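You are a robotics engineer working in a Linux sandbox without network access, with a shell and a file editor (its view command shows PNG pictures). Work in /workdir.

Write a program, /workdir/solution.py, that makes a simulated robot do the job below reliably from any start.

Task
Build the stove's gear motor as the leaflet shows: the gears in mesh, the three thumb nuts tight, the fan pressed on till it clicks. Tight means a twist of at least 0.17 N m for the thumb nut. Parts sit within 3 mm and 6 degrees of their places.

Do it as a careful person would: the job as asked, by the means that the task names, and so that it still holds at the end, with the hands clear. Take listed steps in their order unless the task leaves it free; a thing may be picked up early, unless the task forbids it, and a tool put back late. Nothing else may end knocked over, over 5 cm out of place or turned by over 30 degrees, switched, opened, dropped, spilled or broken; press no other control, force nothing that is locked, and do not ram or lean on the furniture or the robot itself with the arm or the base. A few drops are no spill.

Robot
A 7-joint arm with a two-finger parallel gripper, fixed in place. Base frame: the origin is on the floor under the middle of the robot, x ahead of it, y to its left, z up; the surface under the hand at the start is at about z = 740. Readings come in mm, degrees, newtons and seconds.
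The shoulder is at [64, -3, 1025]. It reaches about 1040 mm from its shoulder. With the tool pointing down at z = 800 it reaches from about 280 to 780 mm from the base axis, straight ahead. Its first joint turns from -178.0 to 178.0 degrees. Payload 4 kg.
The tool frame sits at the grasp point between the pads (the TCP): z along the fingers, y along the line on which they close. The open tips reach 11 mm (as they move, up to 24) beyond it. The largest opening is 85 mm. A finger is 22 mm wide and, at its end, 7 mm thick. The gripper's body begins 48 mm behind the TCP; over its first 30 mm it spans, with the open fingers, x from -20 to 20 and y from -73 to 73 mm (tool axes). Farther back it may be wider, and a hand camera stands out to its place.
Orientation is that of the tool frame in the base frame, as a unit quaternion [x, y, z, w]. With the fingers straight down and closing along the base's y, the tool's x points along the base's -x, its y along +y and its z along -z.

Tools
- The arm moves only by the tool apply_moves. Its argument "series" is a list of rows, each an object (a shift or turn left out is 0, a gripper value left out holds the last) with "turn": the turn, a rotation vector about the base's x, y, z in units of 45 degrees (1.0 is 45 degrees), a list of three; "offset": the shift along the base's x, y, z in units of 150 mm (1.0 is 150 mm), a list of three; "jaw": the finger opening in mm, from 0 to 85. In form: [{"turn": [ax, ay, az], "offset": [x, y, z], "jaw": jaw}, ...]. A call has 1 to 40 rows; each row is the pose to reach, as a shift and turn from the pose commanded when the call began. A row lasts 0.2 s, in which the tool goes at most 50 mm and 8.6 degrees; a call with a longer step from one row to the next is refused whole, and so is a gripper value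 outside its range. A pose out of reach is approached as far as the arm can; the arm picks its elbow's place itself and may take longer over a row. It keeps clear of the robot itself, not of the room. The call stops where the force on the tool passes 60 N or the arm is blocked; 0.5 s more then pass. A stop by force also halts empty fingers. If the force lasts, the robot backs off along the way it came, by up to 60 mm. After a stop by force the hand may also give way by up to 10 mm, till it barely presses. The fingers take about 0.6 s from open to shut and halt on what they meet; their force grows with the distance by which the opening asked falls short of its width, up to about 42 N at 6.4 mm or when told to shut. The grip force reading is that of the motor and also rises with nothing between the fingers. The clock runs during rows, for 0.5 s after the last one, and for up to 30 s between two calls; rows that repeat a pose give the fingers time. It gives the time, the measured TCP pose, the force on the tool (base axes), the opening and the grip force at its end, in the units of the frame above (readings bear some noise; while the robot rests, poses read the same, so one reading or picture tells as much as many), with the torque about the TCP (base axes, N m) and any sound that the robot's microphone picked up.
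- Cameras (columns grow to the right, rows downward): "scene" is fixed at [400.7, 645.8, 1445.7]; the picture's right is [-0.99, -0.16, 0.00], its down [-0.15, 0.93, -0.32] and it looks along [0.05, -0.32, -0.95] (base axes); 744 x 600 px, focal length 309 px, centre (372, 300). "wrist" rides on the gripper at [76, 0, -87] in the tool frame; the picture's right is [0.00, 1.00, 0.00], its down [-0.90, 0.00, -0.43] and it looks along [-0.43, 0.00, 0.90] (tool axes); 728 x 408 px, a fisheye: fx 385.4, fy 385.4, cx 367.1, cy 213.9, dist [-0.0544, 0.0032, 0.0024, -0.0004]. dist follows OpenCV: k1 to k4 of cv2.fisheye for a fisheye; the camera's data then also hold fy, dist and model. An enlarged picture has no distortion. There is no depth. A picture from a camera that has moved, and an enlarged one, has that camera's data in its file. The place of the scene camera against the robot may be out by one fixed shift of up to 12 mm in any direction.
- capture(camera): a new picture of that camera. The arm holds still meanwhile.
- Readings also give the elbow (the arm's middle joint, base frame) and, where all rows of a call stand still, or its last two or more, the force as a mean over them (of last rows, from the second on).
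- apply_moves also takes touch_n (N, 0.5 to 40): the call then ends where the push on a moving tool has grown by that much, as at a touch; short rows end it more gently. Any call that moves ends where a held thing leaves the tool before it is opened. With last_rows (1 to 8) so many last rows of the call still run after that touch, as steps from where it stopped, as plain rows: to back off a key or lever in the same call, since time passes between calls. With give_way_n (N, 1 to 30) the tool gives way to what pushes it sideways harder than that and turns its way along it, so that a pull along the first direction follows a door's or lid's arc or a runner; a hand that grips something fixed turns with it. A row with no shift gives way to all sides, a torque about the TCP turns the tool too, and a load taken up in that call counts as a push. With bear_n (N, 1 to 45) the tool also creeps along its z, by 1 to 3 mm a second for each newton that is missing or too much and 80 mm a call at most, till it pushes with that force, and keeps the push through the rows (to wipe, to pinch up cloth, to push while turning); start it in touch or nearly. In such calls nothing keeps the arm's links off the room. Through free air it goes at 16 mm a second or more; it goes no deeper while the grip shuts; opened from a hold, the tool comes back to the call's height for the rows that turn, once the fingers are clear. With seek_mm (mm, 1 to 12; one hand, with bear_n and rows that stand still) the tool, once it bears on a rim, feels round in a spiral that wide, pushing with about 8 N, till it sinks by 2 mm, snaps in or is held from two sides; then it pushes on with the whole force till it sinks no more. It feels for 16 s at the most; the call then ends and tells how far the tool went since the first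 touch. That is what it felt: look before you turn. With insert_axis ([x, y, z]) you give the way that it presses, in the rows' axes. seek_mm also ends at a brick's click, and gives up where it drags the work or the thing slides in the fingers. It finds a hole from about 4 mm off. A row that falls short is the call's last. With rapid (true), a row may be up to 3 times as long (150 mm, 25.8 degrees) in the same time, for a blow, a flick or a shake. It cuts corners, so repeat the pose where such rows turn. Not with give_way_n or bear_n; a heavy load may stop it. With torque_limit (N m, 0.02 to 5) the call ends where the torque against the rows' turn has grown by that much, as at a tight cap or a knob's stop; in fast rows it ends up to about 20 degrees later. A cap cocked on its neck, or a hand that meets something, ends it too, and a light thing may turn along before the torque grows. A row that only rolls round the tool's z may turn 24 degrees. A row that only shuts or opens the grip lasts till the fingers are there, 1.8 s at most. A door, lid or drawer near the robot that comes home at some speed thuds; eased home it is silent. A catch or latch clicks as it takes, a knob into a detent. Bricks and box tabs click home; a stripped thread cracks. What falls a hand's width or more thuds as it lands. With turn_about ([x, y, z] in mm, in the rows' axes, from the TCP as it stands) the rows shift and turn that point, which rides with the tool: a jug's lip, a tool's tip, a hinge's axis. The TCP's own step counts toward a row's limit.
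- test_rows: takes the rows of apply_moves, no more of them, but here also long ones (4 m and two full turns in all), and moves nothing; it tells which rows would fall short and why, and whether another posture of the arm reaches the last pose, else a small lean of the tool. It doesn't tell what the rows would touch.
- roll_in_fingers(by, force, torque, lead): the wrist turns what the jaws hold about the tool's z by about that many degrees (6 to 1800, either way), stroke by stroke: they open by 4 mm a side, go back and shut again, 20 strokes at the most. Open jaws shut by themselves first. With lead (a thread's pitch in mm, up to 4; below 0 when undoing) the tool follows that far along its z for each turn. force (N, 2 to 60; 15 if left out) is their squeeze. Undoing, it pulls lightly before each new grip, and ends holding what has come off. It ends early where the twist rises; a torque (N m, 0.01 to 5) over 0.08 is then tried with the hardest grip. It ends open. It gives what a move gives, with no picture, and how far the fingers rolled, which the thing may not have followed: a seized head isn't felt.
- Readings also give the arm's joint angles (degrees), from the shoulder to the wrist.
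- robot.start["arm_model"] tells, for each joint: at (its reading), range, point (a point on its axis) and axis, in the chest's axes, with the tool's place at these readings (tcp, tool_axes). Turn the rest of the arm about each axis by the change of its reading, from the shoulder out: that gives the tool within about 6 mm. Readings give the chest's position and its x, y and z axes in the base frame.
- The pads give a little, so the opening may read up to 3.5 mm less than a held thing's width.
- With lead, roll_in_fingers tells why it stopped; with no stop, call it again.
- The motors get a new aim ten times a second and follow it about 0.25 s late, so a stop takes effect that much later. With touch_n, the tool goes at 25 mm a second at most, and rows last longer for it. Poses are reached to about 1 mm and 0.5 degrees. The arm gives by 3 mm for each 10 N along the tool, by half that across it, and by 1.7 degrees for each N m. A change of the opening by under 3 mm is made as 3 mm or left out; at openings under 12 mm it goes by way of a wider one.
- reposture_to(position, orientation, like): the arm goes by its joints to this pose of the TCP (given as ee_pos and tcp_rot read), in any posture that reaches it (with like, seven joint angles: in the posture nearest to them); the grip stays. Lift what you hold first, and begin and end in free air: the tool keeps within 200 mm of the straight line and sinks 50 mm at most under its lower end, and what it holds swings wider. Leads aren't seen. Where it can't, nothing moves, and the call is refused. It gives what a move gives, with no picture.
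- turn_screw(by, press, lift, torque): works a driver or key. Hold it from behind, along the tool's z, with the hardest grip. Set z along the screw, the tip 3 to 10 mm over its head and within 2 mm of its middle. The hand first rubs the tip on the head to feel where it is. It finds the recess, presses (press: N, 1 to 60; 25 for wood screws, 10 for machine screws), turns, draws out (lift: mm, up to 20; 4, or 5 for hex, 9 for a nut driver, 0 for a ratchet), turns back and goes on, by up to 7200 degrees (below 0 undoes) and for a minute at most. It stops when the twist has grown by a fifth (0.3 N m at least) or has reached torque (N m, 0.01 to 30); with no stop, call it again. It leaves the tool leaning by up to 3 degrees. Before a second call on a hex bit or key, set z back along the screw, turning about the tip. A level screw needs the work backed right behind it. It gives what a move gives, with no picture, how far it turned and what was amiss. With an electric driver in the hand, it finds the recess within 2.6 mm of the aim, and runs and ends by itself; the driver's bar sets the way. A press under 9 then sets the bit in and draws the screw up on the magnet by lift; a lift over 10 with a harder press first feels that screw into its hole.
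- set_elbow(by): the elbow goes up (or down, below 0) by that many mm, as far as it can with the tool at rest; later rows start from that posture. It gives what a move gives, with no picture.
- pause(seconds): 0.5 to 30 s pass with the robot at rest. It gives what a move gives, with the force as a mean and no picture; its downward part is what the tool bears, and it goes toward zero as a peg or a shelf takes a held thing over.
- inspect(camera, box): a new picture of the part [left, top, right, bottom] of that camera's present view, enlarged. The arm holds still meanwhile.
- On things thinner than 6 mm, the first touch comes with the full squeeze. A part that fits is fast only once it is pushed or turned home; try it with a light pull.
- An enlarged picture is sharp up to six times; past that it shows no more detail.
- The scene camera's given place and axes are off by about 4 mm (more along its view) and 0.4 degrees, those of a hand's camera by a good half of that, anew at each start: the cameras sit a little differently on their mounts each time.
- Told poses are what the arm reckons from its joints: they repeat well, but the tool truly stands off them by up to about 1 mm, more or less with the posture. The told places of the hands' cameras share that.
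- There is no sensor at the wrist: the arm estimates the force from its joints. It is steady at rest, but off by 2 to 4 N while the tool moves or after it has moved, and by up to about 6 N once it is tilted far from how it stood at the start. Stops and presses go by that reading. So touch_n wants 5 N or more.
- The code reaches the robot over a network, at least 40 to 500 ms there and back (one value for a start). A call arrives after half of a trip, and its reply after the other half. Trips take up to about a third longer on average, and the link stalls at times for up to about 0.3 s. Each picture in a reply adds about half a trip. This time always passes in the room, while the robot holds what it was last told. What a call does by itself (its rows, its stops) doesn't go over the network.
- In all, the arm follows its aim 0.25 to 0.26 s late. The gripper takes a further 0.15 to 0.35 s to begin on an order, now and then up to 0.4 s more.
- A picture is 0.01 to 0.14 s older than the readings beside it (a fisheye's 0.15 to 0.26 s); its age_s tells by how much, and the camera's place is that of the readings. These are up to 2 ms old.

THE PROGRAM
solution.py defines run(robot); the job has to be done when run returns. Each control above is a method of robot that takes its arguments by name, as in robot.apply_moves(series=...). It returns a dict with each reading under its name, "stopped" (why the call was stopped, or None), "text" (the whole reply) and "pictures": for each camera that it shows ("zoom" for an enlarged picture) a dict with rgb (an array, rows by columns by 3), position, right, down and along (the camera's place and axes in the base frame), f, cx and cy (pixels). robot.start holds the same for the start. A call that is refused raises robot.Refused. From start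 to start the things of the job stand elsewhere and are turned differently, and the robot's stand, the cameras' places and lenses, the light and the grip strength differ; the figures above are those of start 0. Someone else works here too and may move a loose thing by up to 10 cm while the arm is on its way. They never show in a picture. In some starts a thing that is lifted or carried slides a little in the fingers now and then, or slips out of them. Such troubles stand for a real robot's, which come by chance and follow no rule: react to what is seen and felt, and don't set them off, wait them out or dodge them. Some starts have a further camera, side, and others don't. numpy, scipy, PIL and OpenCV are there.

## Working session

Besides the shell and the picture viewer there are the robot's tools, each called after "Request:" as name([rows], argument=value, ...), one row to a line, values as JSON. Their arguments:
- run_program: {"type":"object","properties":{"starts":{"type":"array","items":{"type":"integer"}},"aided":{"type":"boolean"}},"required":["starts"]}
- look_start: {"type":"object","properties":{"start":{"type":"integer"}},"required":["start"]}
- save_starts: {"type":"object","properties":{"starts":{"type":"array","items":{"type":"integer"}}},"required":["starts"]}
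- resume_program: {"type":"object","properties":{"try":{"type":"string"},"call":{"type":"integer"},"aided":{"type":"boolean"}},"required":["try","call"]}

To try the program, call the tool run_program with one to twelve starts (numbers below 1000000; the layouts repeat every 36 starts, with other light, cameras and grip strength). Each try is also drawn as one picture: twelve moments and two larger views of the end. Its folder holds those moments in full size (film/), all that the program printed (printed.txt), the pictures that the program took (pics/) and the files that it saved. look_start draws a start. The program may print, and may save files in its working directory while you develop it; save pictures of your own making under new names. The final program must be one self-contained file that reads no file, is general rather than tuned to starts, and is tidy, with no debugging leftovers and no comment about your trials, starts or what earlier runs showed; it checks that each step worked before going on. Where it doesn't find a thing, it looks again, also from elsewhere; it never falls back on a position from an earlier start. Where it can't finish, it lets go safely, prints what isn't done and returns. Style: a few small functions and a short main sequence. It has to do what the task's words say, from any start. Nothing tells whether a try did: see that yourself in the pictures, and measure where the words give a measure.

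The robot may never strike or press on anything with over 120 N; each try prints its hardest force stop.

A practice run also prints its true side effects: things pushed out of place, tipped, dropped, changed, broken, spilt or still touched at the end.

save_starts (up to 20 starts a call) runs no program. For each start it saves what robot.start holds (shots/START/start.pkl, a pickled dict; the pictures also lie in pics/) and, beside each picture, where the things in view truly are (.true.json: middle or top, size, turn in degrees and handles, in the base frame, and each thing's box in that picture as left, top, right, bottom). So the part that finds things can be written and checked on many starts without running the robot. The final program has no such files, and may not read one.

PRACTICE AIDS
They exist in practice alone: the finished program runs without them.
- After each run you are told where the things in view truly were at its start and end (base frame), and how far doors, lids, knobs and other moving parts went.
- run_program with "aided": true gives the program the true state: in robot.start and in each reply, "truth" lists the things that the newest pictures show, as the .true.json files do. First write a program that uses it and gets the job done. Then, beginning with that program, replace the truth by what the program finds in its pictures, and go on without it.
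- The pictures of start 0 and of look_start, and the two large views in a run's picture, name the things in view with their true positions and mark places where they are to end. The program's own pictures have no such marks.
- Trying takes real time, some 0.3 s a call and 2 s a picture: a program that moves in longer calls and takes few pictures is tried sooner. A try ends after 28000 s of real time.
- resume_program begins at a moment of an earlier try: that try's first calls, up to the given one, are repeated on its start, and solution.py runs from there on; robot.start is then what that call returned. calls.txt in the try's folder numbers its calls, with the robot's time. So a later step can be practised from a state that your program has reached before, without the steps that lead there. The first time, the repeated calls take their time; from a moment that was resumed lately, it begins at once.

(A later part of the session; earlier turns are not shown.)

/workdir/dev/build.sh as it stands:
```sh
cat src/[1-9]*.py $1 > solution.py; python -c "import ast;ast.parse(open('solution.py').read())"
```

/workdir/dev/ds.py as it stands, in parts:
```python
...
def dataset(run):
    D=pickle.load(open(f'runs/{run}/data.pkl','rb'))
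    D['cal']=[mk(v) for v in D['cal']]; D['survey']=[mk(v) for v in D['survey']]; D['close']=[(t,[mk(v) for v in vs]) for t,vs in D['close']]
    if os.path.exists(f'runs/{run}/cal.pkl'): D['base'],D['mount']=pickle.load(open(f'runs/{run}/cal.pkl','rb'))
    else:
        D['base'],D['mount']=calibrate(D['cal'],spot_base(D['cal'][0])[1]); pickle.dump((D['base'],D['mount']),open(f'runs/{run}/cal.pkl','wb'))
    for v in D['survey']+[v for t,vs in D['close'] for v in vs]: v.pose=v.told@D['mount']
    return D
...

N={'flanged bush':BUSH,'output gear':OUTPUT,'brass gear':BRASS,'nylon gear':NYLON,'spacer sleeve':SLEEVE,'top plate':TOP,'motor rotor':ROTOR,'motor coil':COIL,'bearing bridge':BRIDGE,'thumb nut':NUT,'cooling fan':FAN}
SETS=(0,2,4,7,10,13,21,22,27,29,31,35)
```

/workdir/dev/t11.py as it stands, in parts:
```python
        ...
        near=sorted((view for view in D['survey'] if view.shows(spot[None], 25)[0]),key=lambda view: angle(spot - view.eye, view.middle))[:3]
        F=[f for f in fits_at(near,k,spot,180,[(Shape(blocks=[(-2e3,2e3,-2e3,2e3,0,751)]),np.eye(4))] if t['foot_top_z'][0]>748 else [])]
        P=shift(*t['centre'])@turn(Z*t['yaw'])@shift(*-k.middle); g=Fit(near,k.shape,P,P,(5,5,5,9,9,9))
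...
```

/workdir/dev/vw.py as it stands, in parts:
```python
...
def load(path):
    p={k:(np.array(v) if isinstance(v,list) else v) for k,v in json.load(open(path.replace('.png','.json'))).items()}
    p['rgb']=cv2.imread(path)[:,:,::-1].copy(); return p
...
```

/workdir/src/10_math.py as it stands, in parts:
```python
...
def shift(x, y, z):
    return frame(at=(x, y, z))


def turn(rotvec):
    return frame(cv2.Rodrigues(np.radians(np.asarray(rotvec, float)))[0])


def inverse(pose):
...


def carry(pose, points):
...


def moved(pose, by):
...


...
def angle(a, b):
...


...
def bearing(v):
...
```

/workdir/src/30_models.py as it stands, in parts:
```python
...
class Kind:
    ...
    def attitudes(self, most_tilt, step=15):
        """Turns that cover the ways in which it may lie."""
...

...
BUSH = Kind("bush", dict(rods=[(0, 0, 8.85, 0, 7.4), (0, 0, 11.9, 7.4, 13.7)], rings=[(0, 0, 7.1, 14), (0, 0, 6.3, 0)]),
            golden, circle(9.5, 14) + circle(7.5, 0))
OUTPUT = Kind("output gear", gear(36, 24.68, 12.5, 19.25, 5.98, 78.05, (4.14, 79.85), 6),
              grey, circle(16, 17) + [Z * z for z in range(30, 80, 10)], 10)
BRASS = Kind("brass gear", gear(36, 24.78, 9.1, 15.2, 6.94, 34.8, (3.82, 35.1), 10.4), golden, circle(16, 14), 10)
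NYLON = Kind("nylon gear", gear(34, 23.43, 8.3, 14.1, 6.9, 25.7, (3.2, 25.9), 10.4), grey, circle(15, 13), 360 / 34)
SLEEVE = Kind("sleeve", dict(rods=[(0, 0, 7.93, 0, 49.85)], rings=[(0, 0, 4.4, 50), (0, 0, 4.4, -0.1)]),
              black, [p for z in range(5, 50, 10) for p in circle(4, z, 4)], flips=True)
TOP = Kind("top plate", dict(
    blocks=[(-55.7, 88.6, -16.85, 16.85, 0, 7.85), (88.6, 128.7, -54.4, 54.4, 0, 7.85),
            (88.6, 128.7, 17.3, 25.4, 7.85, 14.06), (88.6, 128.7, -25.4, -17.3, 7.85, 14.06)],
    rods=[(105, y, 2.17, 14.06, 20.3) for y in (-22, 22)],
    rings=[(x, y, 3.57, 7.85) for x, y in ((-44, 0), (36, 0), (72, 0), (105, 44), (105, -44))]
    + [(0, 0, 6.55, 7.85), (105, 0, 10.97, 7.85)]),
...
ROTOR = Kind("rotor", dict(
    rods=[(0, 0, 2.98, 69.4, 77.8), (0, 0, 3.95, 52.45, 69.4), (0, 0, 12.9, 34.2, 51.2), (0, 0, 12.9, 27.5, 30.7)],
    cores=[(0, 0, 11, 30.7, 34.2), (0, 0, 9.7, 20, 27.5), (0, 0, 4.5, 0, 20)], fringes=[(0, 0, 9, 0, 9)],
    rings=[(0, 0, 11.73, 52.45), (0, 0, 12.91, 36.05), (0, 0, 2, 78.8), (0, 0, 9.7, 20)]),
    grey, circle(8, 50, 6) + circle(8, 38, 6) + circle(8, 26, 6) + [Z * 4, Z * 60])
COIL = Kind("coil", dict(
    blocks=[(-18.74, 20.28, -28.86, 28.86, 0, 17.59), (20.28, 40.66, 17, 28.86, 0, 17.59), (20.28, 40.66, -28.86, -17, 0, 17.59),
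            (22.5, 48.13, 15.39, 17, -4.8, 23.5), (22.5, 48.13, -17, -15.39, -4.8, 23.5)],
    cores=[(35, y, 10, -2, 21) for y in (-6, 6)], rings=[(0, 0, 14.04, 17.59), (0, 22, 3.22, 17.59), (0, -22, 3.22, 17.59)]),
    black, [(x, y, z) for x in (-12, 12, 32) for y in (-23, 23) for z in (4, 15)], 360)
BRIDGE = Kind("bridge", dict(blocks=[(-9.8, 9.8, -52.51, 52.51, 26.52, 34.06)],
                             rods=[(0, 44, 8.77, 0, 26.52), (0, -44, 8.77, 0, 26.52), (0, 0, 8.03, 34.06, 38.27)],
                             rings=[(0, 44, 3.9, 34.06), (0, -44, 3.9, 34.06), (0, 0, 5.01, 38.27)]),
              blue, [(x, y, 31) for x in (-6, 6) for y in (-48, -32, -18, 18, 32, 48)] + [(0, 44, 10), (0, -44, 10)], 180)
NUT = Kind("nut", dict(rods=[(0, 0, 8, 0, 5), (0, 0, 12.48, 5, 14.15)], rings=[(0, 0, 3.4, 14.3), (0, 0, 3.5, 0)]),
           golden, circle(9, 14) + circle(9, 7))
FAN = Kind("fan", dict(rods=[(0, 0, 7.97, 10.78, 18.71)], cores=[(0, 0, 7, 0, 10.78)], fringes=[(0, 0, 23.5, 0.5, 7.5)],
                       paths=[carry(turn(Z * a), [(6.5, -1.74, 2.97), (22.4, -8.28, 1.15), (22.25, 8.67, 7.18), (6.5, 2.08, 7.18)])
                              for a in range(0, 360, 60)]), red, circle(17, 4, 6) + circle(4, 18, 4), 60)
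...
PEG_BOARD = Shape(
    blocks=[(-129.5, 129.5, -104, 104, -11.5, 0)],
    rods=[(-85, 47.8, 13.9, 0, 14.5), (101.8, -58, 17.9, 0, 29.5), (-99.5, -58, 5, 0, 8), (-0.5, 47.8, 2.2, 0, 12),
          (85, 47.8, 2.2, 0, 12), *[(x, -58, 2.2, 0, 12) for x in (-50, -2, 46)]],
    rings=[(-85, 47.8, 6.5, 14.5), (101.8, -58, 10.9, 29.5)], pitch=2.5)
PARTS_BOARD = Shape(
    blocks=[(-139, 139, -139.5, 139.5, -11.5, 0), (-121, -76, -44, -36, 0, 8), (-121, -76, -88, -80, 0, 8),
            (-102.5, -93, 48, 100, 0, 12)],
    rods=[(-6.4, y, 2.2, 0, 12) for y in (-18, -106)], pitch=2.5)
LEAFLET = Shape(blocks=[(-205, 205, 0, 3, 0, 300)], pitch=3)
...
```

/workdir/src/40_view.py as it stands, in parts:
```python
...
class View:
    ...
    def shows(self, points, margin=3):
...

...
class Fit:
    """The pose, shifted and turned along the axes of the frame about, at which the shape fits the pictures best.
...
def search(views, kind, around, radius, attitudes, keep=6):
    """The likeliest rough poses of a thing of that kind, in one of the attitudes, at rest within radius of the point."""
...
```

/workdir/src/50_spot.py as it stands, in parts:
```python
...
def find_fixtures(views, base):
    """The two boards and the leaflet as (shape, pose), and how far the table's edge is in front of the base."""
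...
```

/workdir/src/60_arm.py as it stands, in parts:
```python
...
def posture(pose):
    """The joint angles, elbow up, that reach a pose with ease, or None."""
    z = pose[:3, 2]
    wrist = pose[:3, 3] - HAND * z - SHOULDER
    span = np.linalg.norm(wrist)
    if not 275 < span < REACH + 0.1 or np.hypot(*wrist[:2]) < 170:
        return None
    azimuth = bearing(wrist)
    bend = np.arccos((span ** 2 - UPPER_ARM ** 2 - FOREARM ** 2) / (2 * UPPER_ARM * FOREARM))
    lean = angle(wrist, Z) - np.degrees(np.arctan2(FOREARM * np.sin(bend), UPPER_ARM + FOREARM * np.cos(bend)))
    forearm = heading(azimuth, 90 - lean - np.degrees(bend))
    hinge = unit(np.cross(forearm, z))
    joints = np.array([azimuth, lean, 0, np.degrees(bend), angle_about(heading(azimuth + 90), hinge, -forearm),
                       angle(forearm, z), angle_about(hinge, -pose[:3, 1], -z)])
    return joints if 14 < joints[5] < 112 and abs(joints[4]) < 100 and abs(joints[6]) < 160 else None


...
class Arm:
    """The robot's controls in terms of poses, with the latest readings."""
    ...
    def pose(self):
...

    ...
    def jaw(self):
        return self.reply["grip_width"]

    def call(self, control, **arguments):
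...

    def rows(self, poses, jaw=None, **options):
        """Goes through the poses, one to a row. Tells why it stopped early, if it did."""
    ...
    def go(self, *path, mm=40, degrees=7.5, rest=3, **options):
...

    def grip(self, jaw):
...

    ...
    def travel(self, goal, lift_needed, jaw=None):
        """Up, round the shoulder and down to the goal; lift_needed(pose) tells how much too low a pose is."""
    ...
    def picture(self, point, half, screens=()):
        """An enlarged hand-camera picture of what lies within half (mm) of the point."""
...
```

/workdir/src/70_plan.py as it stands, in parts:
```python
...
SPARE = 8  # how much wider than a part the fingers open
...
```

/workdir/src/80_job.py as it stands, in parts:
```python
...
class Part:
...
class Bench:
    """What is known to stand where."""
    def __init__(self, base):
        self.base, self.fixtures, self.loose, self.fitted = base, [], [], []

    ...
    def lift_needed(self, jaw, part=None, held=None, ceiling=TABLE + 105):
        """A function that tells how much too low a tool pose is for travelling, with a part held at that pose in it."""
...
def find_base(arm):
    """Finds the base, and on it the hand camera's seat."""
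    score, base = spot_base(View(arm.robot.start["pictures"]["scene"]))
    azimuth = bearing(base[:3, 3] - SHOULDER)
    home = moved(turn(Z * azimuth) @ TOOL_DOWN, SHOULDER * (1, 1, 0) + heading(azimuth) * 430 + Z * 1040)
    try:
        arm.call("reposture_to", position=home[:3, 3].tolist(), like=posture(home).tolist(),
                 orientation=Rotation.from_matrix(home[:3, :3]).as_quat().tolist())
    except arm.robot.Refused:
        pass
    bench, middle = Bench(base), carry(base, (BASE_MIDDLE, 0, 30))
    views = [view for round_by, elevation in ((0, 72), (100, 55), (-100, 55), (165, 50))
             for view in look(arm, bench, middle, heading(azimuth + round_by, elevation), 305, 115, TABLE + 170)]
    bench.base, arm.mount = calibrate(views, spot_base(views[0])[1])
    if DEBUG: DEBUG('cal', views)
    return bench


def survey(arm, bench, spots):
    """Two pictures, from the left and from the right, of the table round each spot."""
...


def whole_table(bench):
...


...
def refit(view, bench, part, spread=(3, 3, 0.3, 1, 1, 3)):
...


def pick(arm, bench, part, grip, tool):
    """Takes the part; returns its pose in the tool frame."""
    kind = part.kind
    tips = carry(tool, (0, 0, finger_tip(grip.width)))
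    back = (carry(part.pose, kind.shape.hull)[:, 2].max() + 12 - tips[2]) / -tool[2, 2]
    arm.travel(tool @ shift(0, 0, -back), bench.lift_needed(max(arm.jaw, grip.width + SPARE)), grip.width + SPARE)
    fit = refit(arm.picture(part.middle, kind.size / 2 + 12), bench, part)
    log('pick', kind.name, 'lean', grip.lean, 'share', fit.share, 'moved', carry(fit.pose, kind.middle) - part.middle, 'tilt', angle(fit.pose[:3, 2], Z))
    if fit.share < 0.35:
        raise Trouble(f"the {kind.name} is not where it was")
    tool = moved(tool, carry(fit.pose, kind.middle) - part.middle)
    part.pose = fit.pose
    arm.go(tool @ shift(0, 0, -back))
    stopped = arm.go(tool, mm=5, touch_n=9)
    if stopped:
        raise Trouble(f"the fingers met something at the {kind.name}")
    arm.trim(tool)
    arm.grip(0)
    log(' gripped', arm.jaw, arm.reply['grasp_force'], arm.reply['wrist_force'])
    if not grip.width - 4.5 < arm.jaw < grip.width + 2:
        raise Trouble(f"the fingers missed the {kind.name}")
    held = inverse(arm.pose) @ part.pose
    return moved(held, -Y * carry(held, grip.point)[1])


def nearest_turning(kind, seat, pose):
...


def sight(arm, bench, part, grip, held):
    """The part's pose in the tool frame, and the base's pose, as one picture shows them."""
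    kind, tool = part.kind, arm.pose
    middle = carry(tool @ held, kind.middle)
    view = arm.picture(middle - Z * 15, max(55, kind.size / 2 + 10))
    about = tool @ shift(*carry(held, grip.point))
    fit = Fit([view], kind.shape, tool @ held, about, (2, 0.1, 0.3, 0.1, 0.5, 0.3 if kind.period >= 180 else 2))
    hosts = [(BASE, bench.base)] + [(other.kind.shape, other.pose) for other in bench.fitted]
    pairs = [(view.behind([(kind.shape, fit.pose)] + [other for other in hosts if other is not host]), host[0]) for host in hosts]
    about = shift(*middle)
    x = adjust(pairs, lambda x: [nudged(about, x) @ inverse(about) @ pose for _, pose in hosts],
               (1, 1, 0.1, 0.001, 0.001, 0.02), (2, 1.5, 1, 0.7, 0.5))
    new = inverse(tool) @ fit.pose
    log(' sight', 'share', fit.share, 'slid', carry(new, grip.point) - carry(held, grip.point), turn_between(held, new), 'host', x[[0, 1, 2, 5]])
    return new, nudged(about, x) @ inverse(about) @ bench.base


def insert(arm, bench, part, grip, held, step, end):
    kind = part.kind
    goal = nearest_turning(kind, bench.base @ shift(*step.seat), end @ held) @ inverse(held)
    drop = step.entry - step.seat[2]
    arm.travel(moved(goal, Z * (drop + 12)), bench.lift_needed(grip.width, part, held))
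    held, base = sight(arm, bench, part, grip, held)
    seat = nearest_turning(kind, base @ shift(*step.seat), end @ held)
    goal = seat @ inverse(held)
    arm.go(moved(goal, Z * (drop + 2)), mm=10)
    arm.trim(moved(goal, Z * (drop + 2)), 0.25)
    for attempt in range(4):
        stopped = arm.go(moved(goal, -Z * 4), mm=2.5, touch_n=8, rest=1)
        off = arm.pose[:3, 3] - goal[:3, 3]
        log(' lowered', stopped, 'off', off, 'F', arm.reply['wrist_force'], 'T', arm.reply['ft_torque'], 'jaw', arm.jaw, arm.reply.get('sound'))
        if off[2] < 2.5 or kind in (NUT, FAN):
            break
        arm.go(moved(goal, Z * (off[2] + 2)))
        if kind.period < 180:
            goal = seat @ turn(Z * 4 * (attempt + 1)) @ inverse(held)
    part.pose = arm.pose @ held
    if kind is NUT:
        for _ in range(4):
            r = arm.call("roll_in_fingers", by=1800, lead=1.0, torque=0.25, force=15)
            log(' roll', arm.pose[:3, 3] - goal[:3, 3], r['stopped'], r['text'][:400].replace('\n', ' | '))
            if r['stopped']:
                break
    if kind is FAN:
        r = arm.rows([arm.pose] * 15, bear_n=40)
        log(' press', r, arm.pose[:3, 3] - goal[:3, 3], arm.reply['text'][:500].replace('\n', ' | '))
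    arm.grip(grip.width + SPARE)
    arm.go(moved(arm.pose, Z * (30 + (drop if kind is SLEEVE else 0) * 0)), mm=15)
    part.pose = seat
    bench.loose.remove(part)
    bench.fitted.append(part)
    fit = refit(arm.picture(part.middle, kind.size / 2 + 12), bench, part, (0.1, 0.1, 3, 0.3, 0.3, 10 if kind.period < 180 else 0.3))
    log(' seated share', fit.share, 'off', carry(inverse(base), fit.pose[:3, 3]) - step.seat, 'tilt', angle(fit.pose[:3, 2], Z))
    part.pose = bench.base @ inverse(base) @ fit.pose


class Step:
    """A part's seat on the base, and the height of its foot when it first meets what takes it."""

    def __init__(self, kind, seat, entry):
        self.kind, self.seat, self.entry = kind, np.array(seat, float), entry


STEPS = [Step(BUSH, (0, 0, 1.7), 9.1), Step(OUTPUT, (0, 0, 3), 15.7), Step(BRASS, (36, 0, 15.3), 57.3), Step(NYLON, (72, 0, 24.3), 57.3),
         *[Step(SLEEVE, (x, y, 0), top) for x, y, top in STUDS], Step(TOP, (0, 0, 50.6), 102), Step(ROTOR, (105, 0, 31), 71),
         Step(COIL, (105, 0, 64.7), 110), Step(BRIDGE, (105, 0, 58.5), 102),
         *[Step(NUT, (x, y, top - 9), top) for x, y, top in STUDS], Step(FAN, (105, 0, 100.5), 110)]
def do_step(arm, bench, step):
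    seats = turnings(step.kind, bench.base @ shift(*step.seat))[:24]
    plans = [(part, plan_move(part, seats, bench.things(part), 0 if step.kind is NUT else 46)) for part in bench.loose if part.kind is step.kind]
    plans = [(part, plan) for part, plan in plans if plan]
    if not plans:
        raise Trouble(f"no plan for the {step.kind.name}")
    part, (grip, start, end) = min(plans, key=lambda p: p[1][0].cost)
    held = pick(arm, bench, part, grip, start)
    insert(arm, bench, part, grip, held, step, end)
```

View /workdir/view/a.png

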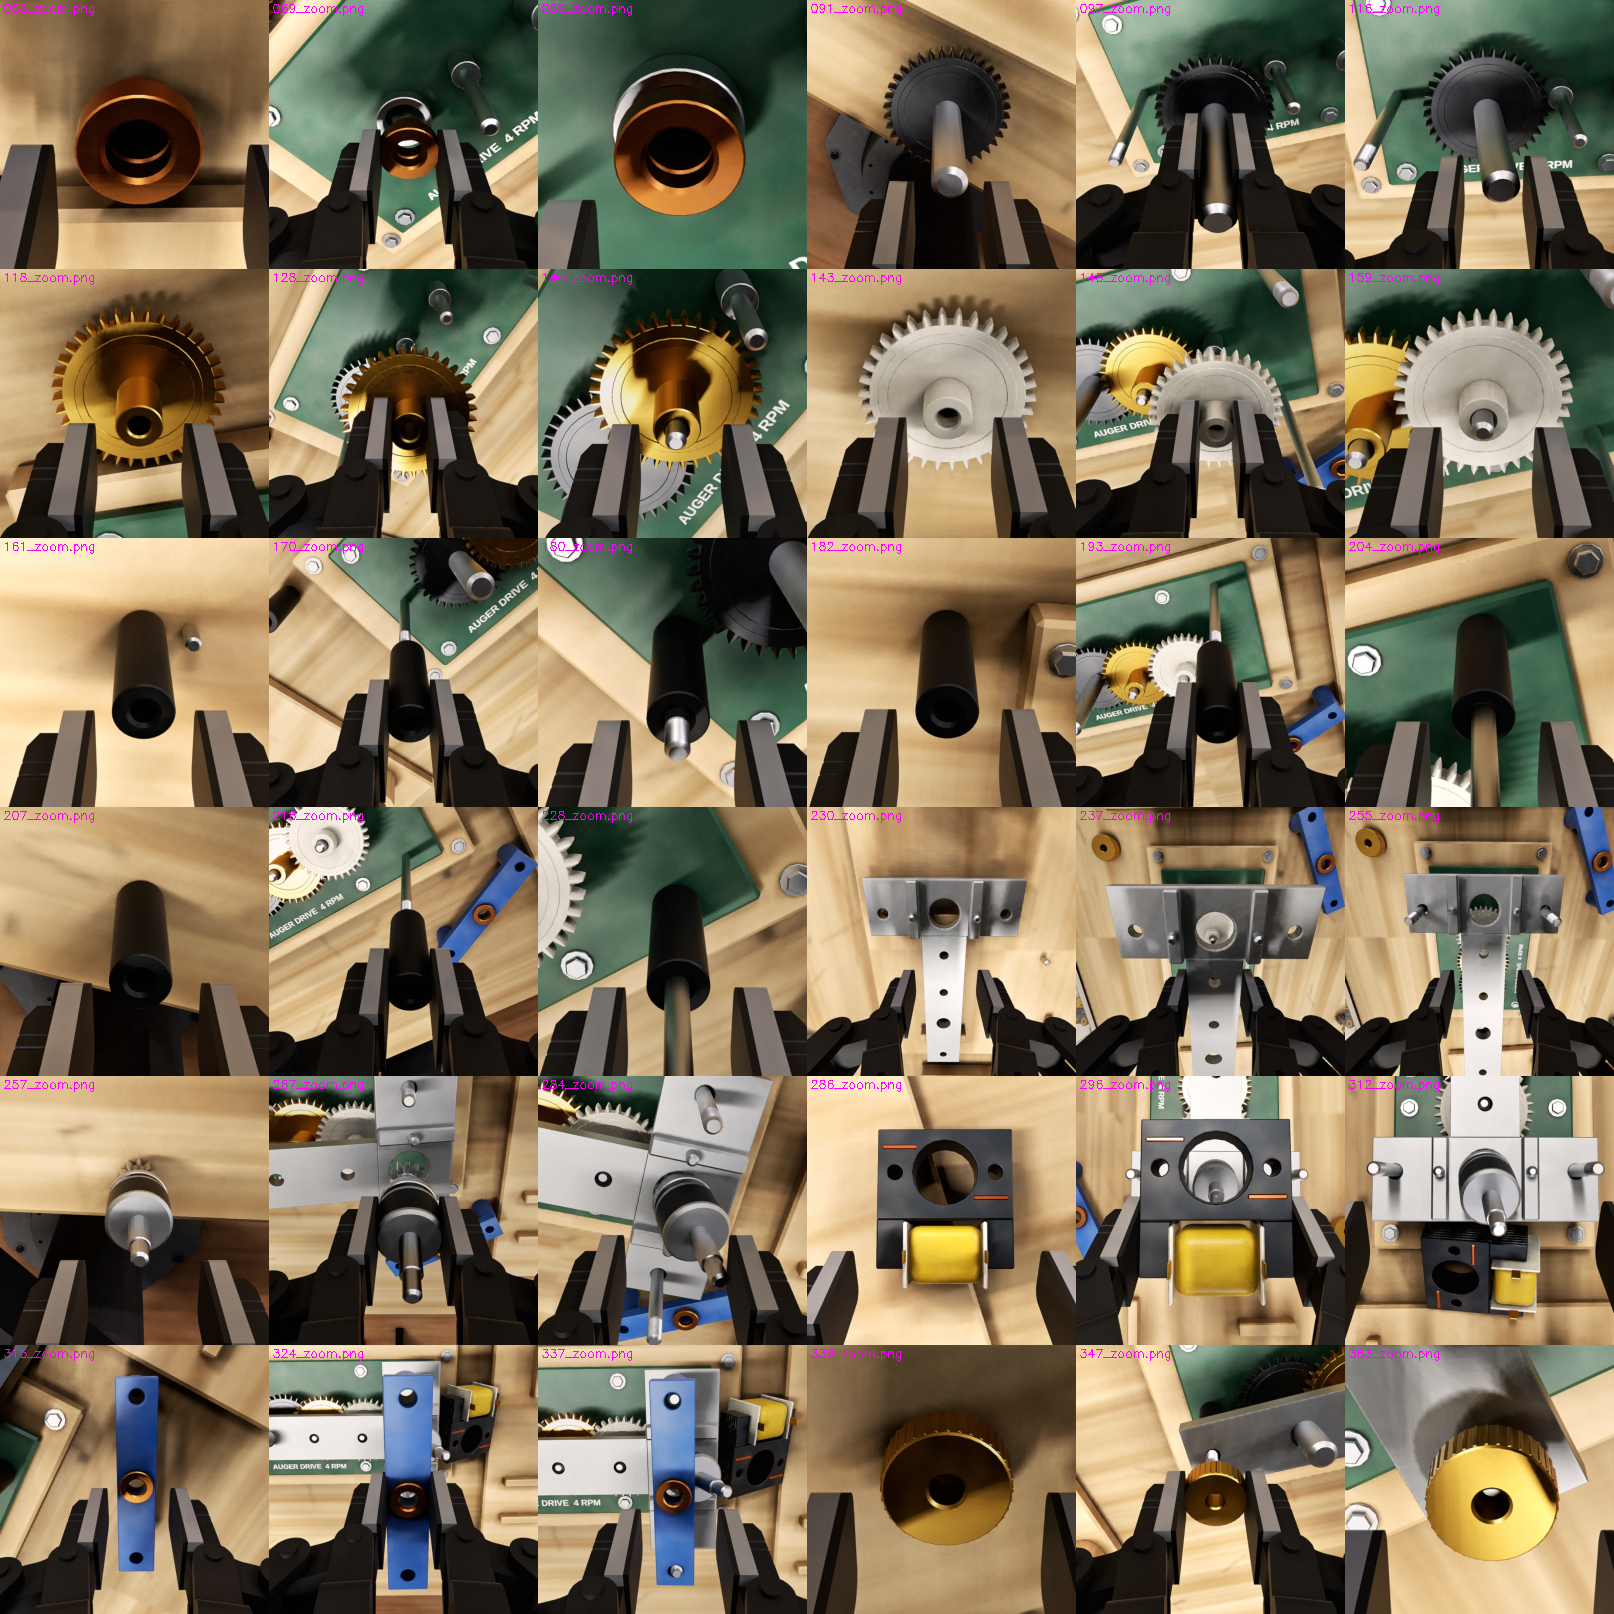

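```bash
cd /workdir
head -c 600 runs/012_start8/calls.txt; echo; grep -n -i "roll_in" runs/012_start8/calls.txt | cut -c1-400; ls runs/012_start8
cat > dev/r1.py <<'E'

import pickle, time, traceback, os
N={'flanged bush':BUSH,'output gear':OUTPUT,'brass gear':BRASS,'nylon gear':NYLON,'spacer sleeve':SLEEVE,'top plate':TOP,'motor rotor':ROTOR,'motor coil':COIL,'bearing bridge':BRIDGE,'thumb nut':NUT,'cooling fan':FAN}
KN={k.name:k for k in N.values()}
LOG=open('log.txt','w'); DATA={'close':[]}; STATES=[]; SHOTS=[]; CALLS=[0]
def log(*a):
    def f(v):
        if isinstance(v,(float,np.floating)): return f'{v:.2f}'
        if isinstance(v,(np.ndarray,list)): return '('+' '.join(f'{x:.1f}' if abs(x)>=1 else f'{x:.2f}' for x in np.ravel(v))+')'
        return str(v).replace('the force on the tool changed by as much as was asked','TOUCH').split('; the commanded')[0].replace('stopped in ','')
    LOG.write(' '.join(map(f,a))+'\n'); LOG.flush()
def tail(arm): return ' | '.join(l for l in arm.reply['text'].split('\n') if l.split(':')[0] not in ('time','ee_pos','tcp_rot','wrist_force','ft_torque','grip_width','grasp_force','joint angles','elbow','chest position','chest axes'))
def plain(v):
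    d=dict(v.__dict__); d['screens']=None; d['rgb']=cv2.imencode('.png',v.rgb)[1]; d['blurs']={}; return d
def state(arm,bench):
    return dict(mount=arm.mount,base=bench.base,fixtures=[p for _,p in bench.fixtures],loose=[(p.kind.name,p.pose) for p in bench.loose],fitted=[(p.kind.name,p.pose) for p in bench.fitted],lens={k:(v if k!='rgb' else v[:,:,:1]*0) for k,v in arm.lens.items()} if not STATES else None,time=arm.reply['time'])
def DEBUG(tag,*a):
    if tag=='cal': DATA['cal']=[plain(v) for v in a[0]]
def shot(tag,view,arm,bench,**k):
    SHOTS.append(dict(tag=tag,view=plain(view),jaw=arm.jaw,state=dict(state(arm,bench),lens=None),**k))
def begin(robot,arm):
    DATA['truth']=truth=robot.start['truth']
    bench=find_base(arm); log('base',bench.base[:3,3],bearing(bench.base[:3,0]),'mount',arm.mount[:3,3])
    views=survey(arm,bench,whole_table(bench))
    DATA['survey']=[plain(v) for v in views]; DATA['base']=bench.base; pickle.dump(DATA,open('data.pkl','wb'))
    bench.fixtures,front=find_fixtures(views,bench.base)
    for t in truth:
        if t['name'] in N:
            k=N[t['name']]; spot=np.array(t['centre'],float)
            near=sorted((v for v in views if v.shows(spot[None],25)[0]),key=lambda v:angle(spot-v.eye,v.middle))[:3]
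            if t['tilt']<3:
                poses=[shift(*spot)@turn(Z*(t['yaw']+d))@shift(*-k.middle) for d in (0,90,180,270)]
                poses=[moved(p,Z*(t['foot_top_z'][0]-p[2,3])) for p in poses]
                fits=[Fit(near,k.shape,p,shift(*spot),(3,3,.05,.01,.01,5)) for p in poses]
            else:
                fits=[Fit(near,k.shape,p,shift(*spot),(3,3,3,15,15,15)) for p in search(near,k,spot,10,[a for a in k.attitudes(t['tilt']+15) if abs(angle(a[:3,2],Z)-t['tilt'])<16])]
            f=max(fits,key=lambda f:f.weight); bench.loose.append(Part(k,f.pose))
            if f.share<.45 or np.linalg.norm(bench.loose[-1].middle-spot)>2.5: log('doubt',k.name,f.share,bench.loose[-1].middle-spot)
    return bench
def restore(arm,run_):
    S=pickle.load(open(f'/workdir/runs/{run_}/states.pkl','rb')); s=min(S,key=lambda s:abs(s['time']-arm.reply['time']))
    arm.lens=S[0]['lens']; arm.mount=s['mount']; b=Bench(s['base']); b.fixtures=list(zip((PEG_BOARD,PARTS_BOARD,LEAFLET),s['fixtures']))
    b.loose=[Part(KN[n],p) for n,p in s['loose']]; b.fitted=[Part(KN[n],p) for n,p in s['fitted']]; return b
RESUME=None; LAST=15
def run(robot):
    if RESUME: robot.start['pictures']={'wrist':None}
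    arm=Arm(robot)
    try:
        bench=restore(arm,RESUME) if RESUME else begin(robot,arm)
        for i,step in list(enumerate(STEPS))[len(bench.fitted):LAST]:
            arm.rows([arm.pose]); STATES.append(state(arm,bench)); log('== step',i,step.kind.name,'t',arm.reply['time'])
            do_step(arm,bench,step)
        arm.go(moved(arm.pose,Z*60))
    except Exception as e:
        log(traceback.format_exc()[-300:]); print('FAILED',e)
    pickle.dump(STATES,open('states.pkl','wb')); pickle.dump(SHOTS,open('shots.pkl','wb'))
E
python - <<'E'
s=open('src/80_job.py').read()
a=s.index('def insert('); b=s.index('class Step')
s=s[:a]+'''def insert(arm, bench, part, grip, held, step, end):
    kind = part.kind
    goal = nearest_turning(kind, bench.base @ shift(*step.seat), end @ held) @ inverse(held)
    drop = step.entry - step.seat[2]
    arm.travel(moved(goal, Z * (drop + 14)), bench.lift_needed(grip.width, part, held))
    held, base = sight(arm, bench, part, grip, held)
    seat = nearest_turning(kind, base @ shift(*step.seat), end @ held)
    goal = seat @ inverse(held)
    def where(tag):
        log(' ', tag, 'off', goal[:3, :3].T @ (arm.pose[:3, 3] - goal[:3, 3]) * (1, 1, -1), 'F', goal[:3, :3].T @ arm.reply['wrist_force'], 'jaw', arm.jaw, tail(arm))
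    for up in (10, 6, 2.5):
        arm.go(moved(goal, Z * (drop + up)), mm=3, rest=2)
    where('above')
    arm.rows([arm.pose] * 10, bear_n=8 if kind is not BUSH else 25, seek_mm=3, insert_axis=[0, 0, -1])
    where('seek')
    if arm.pose[2, 3] - goal[2, 3] > 2 and kind not in (NUT, FAN):
        now = arm.pose @ held
        twists = [0, 2, 4, 6, 4, 2, 0, -2, -4, -6, -4, -2, 0, 0] if kind.period < 180 else [0] * 14
        arm.rows([now @ turn(Z * t) @ inverse(held) for t in twists], bear_n=10 if kind is not BUSH else 35)
        where('twist')
    part.pose = arm.pose @ held
    view = arm.picture(part.middle - Z * 10, max(70, kind.size / 2 + 10))
    shot('down', view, arm, bench, kind=kind.name, pose=part.pose, held=held, base=base)
    if kind is NUT:
        for _ in range(4):
            r = arm.call("roll_in_fingers", by=1800, lead=1.0, torque=0.25, force=15)
            where('roll')
            if r['stopped']:
                break
    if kind is FAN:
        r = arm.rows([arm.pose] * 15, bear_n=40)
        where('press')
    arm.grip(grip.width + SPARE)
    arm.go(moved(arm.pose, Z * 30), mm=15)
    part.pose = seat
    bench.loose.remove(part)
    bench.fitted.append(part)
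    view = arm.picture(part.middle, max(70, kind.size / 2 + 12))
    shot('seated', view, arm, bench, kind=kind.name, pose=part.pose, base=base)
    fit = refit(view, bench, part, (0.1, 0.1, 3, 0.3, 0.3, 10 if kind.period < 180 else 0.3))
    log(' seated share', fit.share, 'off', carry(inverse(base), fit.pose[:3, 3]) - step.seat, 'tilt', angle(fit.pose[:3, 2], Z))
    part.pose = bench.base @ inverse(base) @ fit.pose


'''+s[b:]
s=s.replace('''    fit = refit(arm.picture(part.middle, kind.size / 2 + 12), bench, part)
    log('pick\'''','''    view = arm.picture(part.middle, kind.size / 2 + 12)
    shot('pick', view, arm, bench, kind=kind.name, pose=part.pose)
    fit = refit(view, bench, part)
    log('pick\'''')
s=s.replace('''    view = arm.picture(middle - Z * 15, max(55, kind.size / 2 + 10))
''','''    view = arm.picture(middle - Z * 15, max(70, kind.size / 2 + 10))
    shot('sight', view, arm, bench, kind=kind.name, pose=tool @ held, held=held, point=grip.point)
''')
s=s.replace("    log(' gripped', arm.jaw, arm.reply['grasp_force'], arm.reply['wrist_force'])\n","")
s=s.replace("0 if step.kind is NUT else 46","46")
open('src/80_job.py','w').write(s)
E
sh dev/build.sh dev/r1.py
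```

```text
1 8.7 s reposture_to
2 11.3 s apply_moves
3 11.5 s inspect
4 15.2 s apply_moves
5 15.5 s inspect
6 20.4 s apply_moves
7 20.6 s inspect
8 28.5 s apply_moves
9 28.8 s inspect
10 36.4 s apply_moves
11 36.6 s inspect
12 39.8 s apply_moves
13 40.0 s inspect
14 43.1 s apply_moves
15 43.4 s inspect
16 46.7 s apply_moves
17 47.0 s inspect
18 50.1 s apply_moves
19 50.3 s inspect
20 53.4 s apply_moves
21 53.6 s inspect
22 56.5 s apply_moves
23 57.9 s apply_moves
24 58.1 s inspect
25 61.6 s apply_moves
26 61.9 s inspect
27 65.3 s apply_moves
28 65.6 s inspect
29 68.7 s apply_moves
30 68.9 s inspect
31 72
310:310 679.0 s roll_in_fingers
311:311 751.2 s roll_in_fingers
312:312 790.9 s roll_in_fingers
333:333 891.4 s roll_in_fingers
334:334 933.4 s roll_in_fingers
calls.txt
data.pkl
film
film.png
log.txt
pics
printed.txt
solution.py
```

Request:
run_program(starts=[8,3,12], aided=true)

```text
start 8: the program ran to its end; ended at 169 s after 71 calls; force stops 0; side effects: none; picture: runs/013_start8/film.png
truly, at the start (base frame, mm): flanged bush middle [402.0, 398.0, 747.0], turned -114.0 degrees; output gear middle [112.0, 392.0, 781.0], turned 3.0 degrees; brass gear middle [558.0, 374.0, 758.0], turned 168.0 degrees; nylon gear middle [417.0, 552.0, 753.0], turned -115.0 degrees; spacer sleeve middle [341.0, 445.0, 777.0], turned 87.0 degrees; spacer sleeve middle [471.0, 401.0, 765.0], turned -116.0 degrees; spacer sleeve middle [205.0, 301.0, 765.0], turned 31.0 degrees; motor rotor middle [283.0, 204.0, 780.0], turned 63.0 degrees; top plate middle [748.0, 108.0, 775.0], turned -44.0 degrees; motor coil middle [854.0, -27.0, 765.0], turned -151.0 degrees; bearing bridge middle [525.0, 111.0, 759.0], turned 73.0 degrees; thumb nut middle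 [696.0, 260.0, 747.0], turned 144.0 degrees; thumb nut middle [710.0, -215.0, 747.0], turned -143.0 degrees; thumb nut middle [773.0, -153.0, 747.0], turned -164.0 degrees; cooling fan middle [713.0, -95.0, 762.0], turned -1.0 degrees; parts board middle [720.0, 35.0, 752.0], turned -44.0 degrees
truly, at the end (base frame, mm): flanged bush middle [507.0, 286.0, 773.0], turned -75.0 degrees; output gear middle [118.0, 376.0, 778.0], turned -11.0 degrees; brass gear middle [558.0, 374.0, 758.0], turned 168.0 degrees; nylon gear middle [417.0, 552.0, 753.0], turned -115.0 degrees; spacer sleeve middle [341.0, 445.0, 777.0], turned 87.0 degrees; spacer sleeve middle [471.0, 401.0, 765.0], turned -116.0 degrees; spacer sleeve middle [205.0, 301.0, 765.0], turned 31.0 degrees; motor rotor middle [283.0, 204.0, 780.0], turned 63.0 degrees; top plate middle [748.0, 108.0, 775.0], turned -44.0 degrees; bearing bridge middle [525.0, 111.0, 759.0], turned 73.0 degrees; thumb nut middle [696.0, 260.0, 747.0], turned 144.0 degrees; thumb nut middle [710.0, -215.0, 747.0], turned -143.0 degrees; thumb nut middle [773.0, -153.0, 747.0], turned -164.0 degrees; cooling fan middle [713.0, -95.0, 762.0], turned -1.0 degrees; peg board middle [258.0, 452.0, 761.0], turned -38.0 degrees
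FAILED the arm did not get there (stopped in row 7: the held thing left the tool; the commanded pose is now the measured one)

start 3: the program ran to its end; ended at 509 s after 217 calls; force stops 0; side effects: none; picture: runs/013_start3/film.png
truly, at the start (base frame, mm): flanged bush middle [194.0, 290.0, 747.0], turned -59.0 degrees; output gear middle [403.0, 693.0, 781.0], turned -1.0 degrees; brass gear middle [386.0, 195.0, 758.0], turned 136.0 degrees; nylon gear middle [89.0, 560.0, 753.0], turned 114.0 degrees; spacer sleeve middle [327.0, 284.0, 765.0], turned 21.0 degrees; spacer sleeve middle [304.0, 228.0, 765.0], turned -69.0 degrees; spacer sleeve middle [363.0, 534.0, 777.0], turned 3.0 degrees; motor rotor middle [312.0, 159.0, 780.0], turned -52.0 degrees; top plate middle [810.0, 162.0, 775.0], turned -45.0 degrees; motor coil middle [883.0, 35.0, 766.0], turned -56.0 degrees; bearing bridge middle [792.0, -123.0, 766.0], turned 19.0 degrees; thumb nut middle [631.0, 12.0, 747.0], turned 81.0 degrees; thumb nut middle [635.0, 234.0, 747.0], turned -164.0 degrees; thumb nut middle [665.0, 169.0, 759.0], turned 180.0 degrees; cooling fan middle [737.0, 89.0, 762.0], turned 159.0 degrees
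truly, at the end (base frame, mm): output gear middle [471.0, 321.0, 807.0], turned -11.0 degrees; brass gear middle [497.0, 295.0, 796.0], turned 90.0 degrees; nylon gear middle [522.0, 270.0, 801.0], turned 60.0 degrees; spacer sleeve middle [440.0, 353.0, 790.0], turned -30.0 degrees; spacer sleeve middle [577.0, 278.0, 790.0], turned -75.0 degrees; spacer sleeve middle [515.0, 215.0, 790.0], turned -31.0 degrees; motor rotor middle [546.0, 245.0, 835.0], turned -41.0 degrees; top plate middle [497.0, 294.0, 826.0], turned -45.0 degrees; motor coil middle [883.0, 35.0, 766.0], turned -56.0 degrees; bearing bridge middle [792.0, -123.0, 766.0], turned 19.0 degrees; thumb nut middle [631.0, 12.0, 747.0], turned 81.0 degrees; thumb nut middle [635.0, 234.0, 747.0], turned -164.0 degrees; thumb nut middle [665.0, 169.0, 759.0], turned 180.0 degrees; cooling fan middle [737.0, 89.0, 762.0], turned 159.0 degrees; parts board middle [780.0, 89.0, 752.0], turned -45.0 degrees; gear motor leaflet middle [720.0, 541.0, 873.0], turned -44.0 degrees
FAILED no plan for the coil

start 12: the program ran to its end; ended at 549 s after 248 calls; force stops 0; side effects: gm stator is still touched; picture: runs/013_start12/film.png
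truly, at the start (base frame, mm): flanged bush middle [309.0, 253.0, 747.0], turned 155.0 degrees; output gear middle [266.0, 608.0, 781.0], turned 91.0 degrees; brass gear middle [642.0, 425.0, 758.0], turned 66.0 degrees; nylon gear middle [496.0, 502.0, 754.0], turned 109.0 degrees; spacer sleeve middle [441.0, 570.0, 765.0], turned -2.0 degrees; spacer sleeve middle [147.0, 463.0, 765.0], turned 160.0 degrees; spacer sleeve middle [223.0, 356.0, 765.0], turned -154.0 degrees; motor rotor middle [435.0, 263.0, 780.0], turned 108.0 degrees; top plate middle [813.0, 178.0, 775.0], turned -38.0 degrees; motor coil middle [485.0, 217.0, 754.0], turned -57.0 degrees; bearing bridge middle [750.0, 57.0, 771.0], turned -38.0 degrees; thumb nut middle [904.0, 40.0, 759.0], turned 58.0 degrees; thumb nut middle [689.0, -89.0, 747.0], turned 32.0 degrees; thumb nut middle [693.0, 224.0, 747.0], turned 96.0 degrees; cooling fan middle [892.0, -87.0, 750.0], turned -131.0 degrees
truly, at the end (base frame, mm): output gear middle [542.0, 321.0, 807.0], turned 43.0 degrees; brass gear middle [567.0, 296.0, 803.0], turned 0.0 degrees; nylon gear middle [593.0, 270.0, 805.0], turned 64.0 degrees; spacer sleeve middle [511.0, 352.0, 789.0], turned -59.0 degrees; spacer sleeve middle [648.0, 278.0, 789.0], turned 105.0 degrees; spacer sleeve middle [585.0, 216.0, 789.0], turned 179.0 degrees; motor rotor middle [621.0, 243.0, 844.0], turned 132.0 degrees; top plate middle [569.0, 295.0, 833.0], turned -45.0 degrees; motor coil middle [756.0, 63.0, 789.0], turned 52.0 degrees; bearing bridge middle [769.0, 42.0, 762.0], turned -37.0 degrees; thumb nut middle [906.0, 38.0, 759.0], turned 58.0 degrees; thumb nut middle [689.0, -89.0, 747.0], turned 32.0 degrees; thumb nut middle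 [693.0, 224.0, 747.0], turned 96.0 degrees; cooling fan middle [892.0, -87.0, 750.0], turned -131.0 degrees; parts board middle [796.0, 100.0, 752.0], turned -37.0 degrees
FAILED the arm did not get there (None)
```

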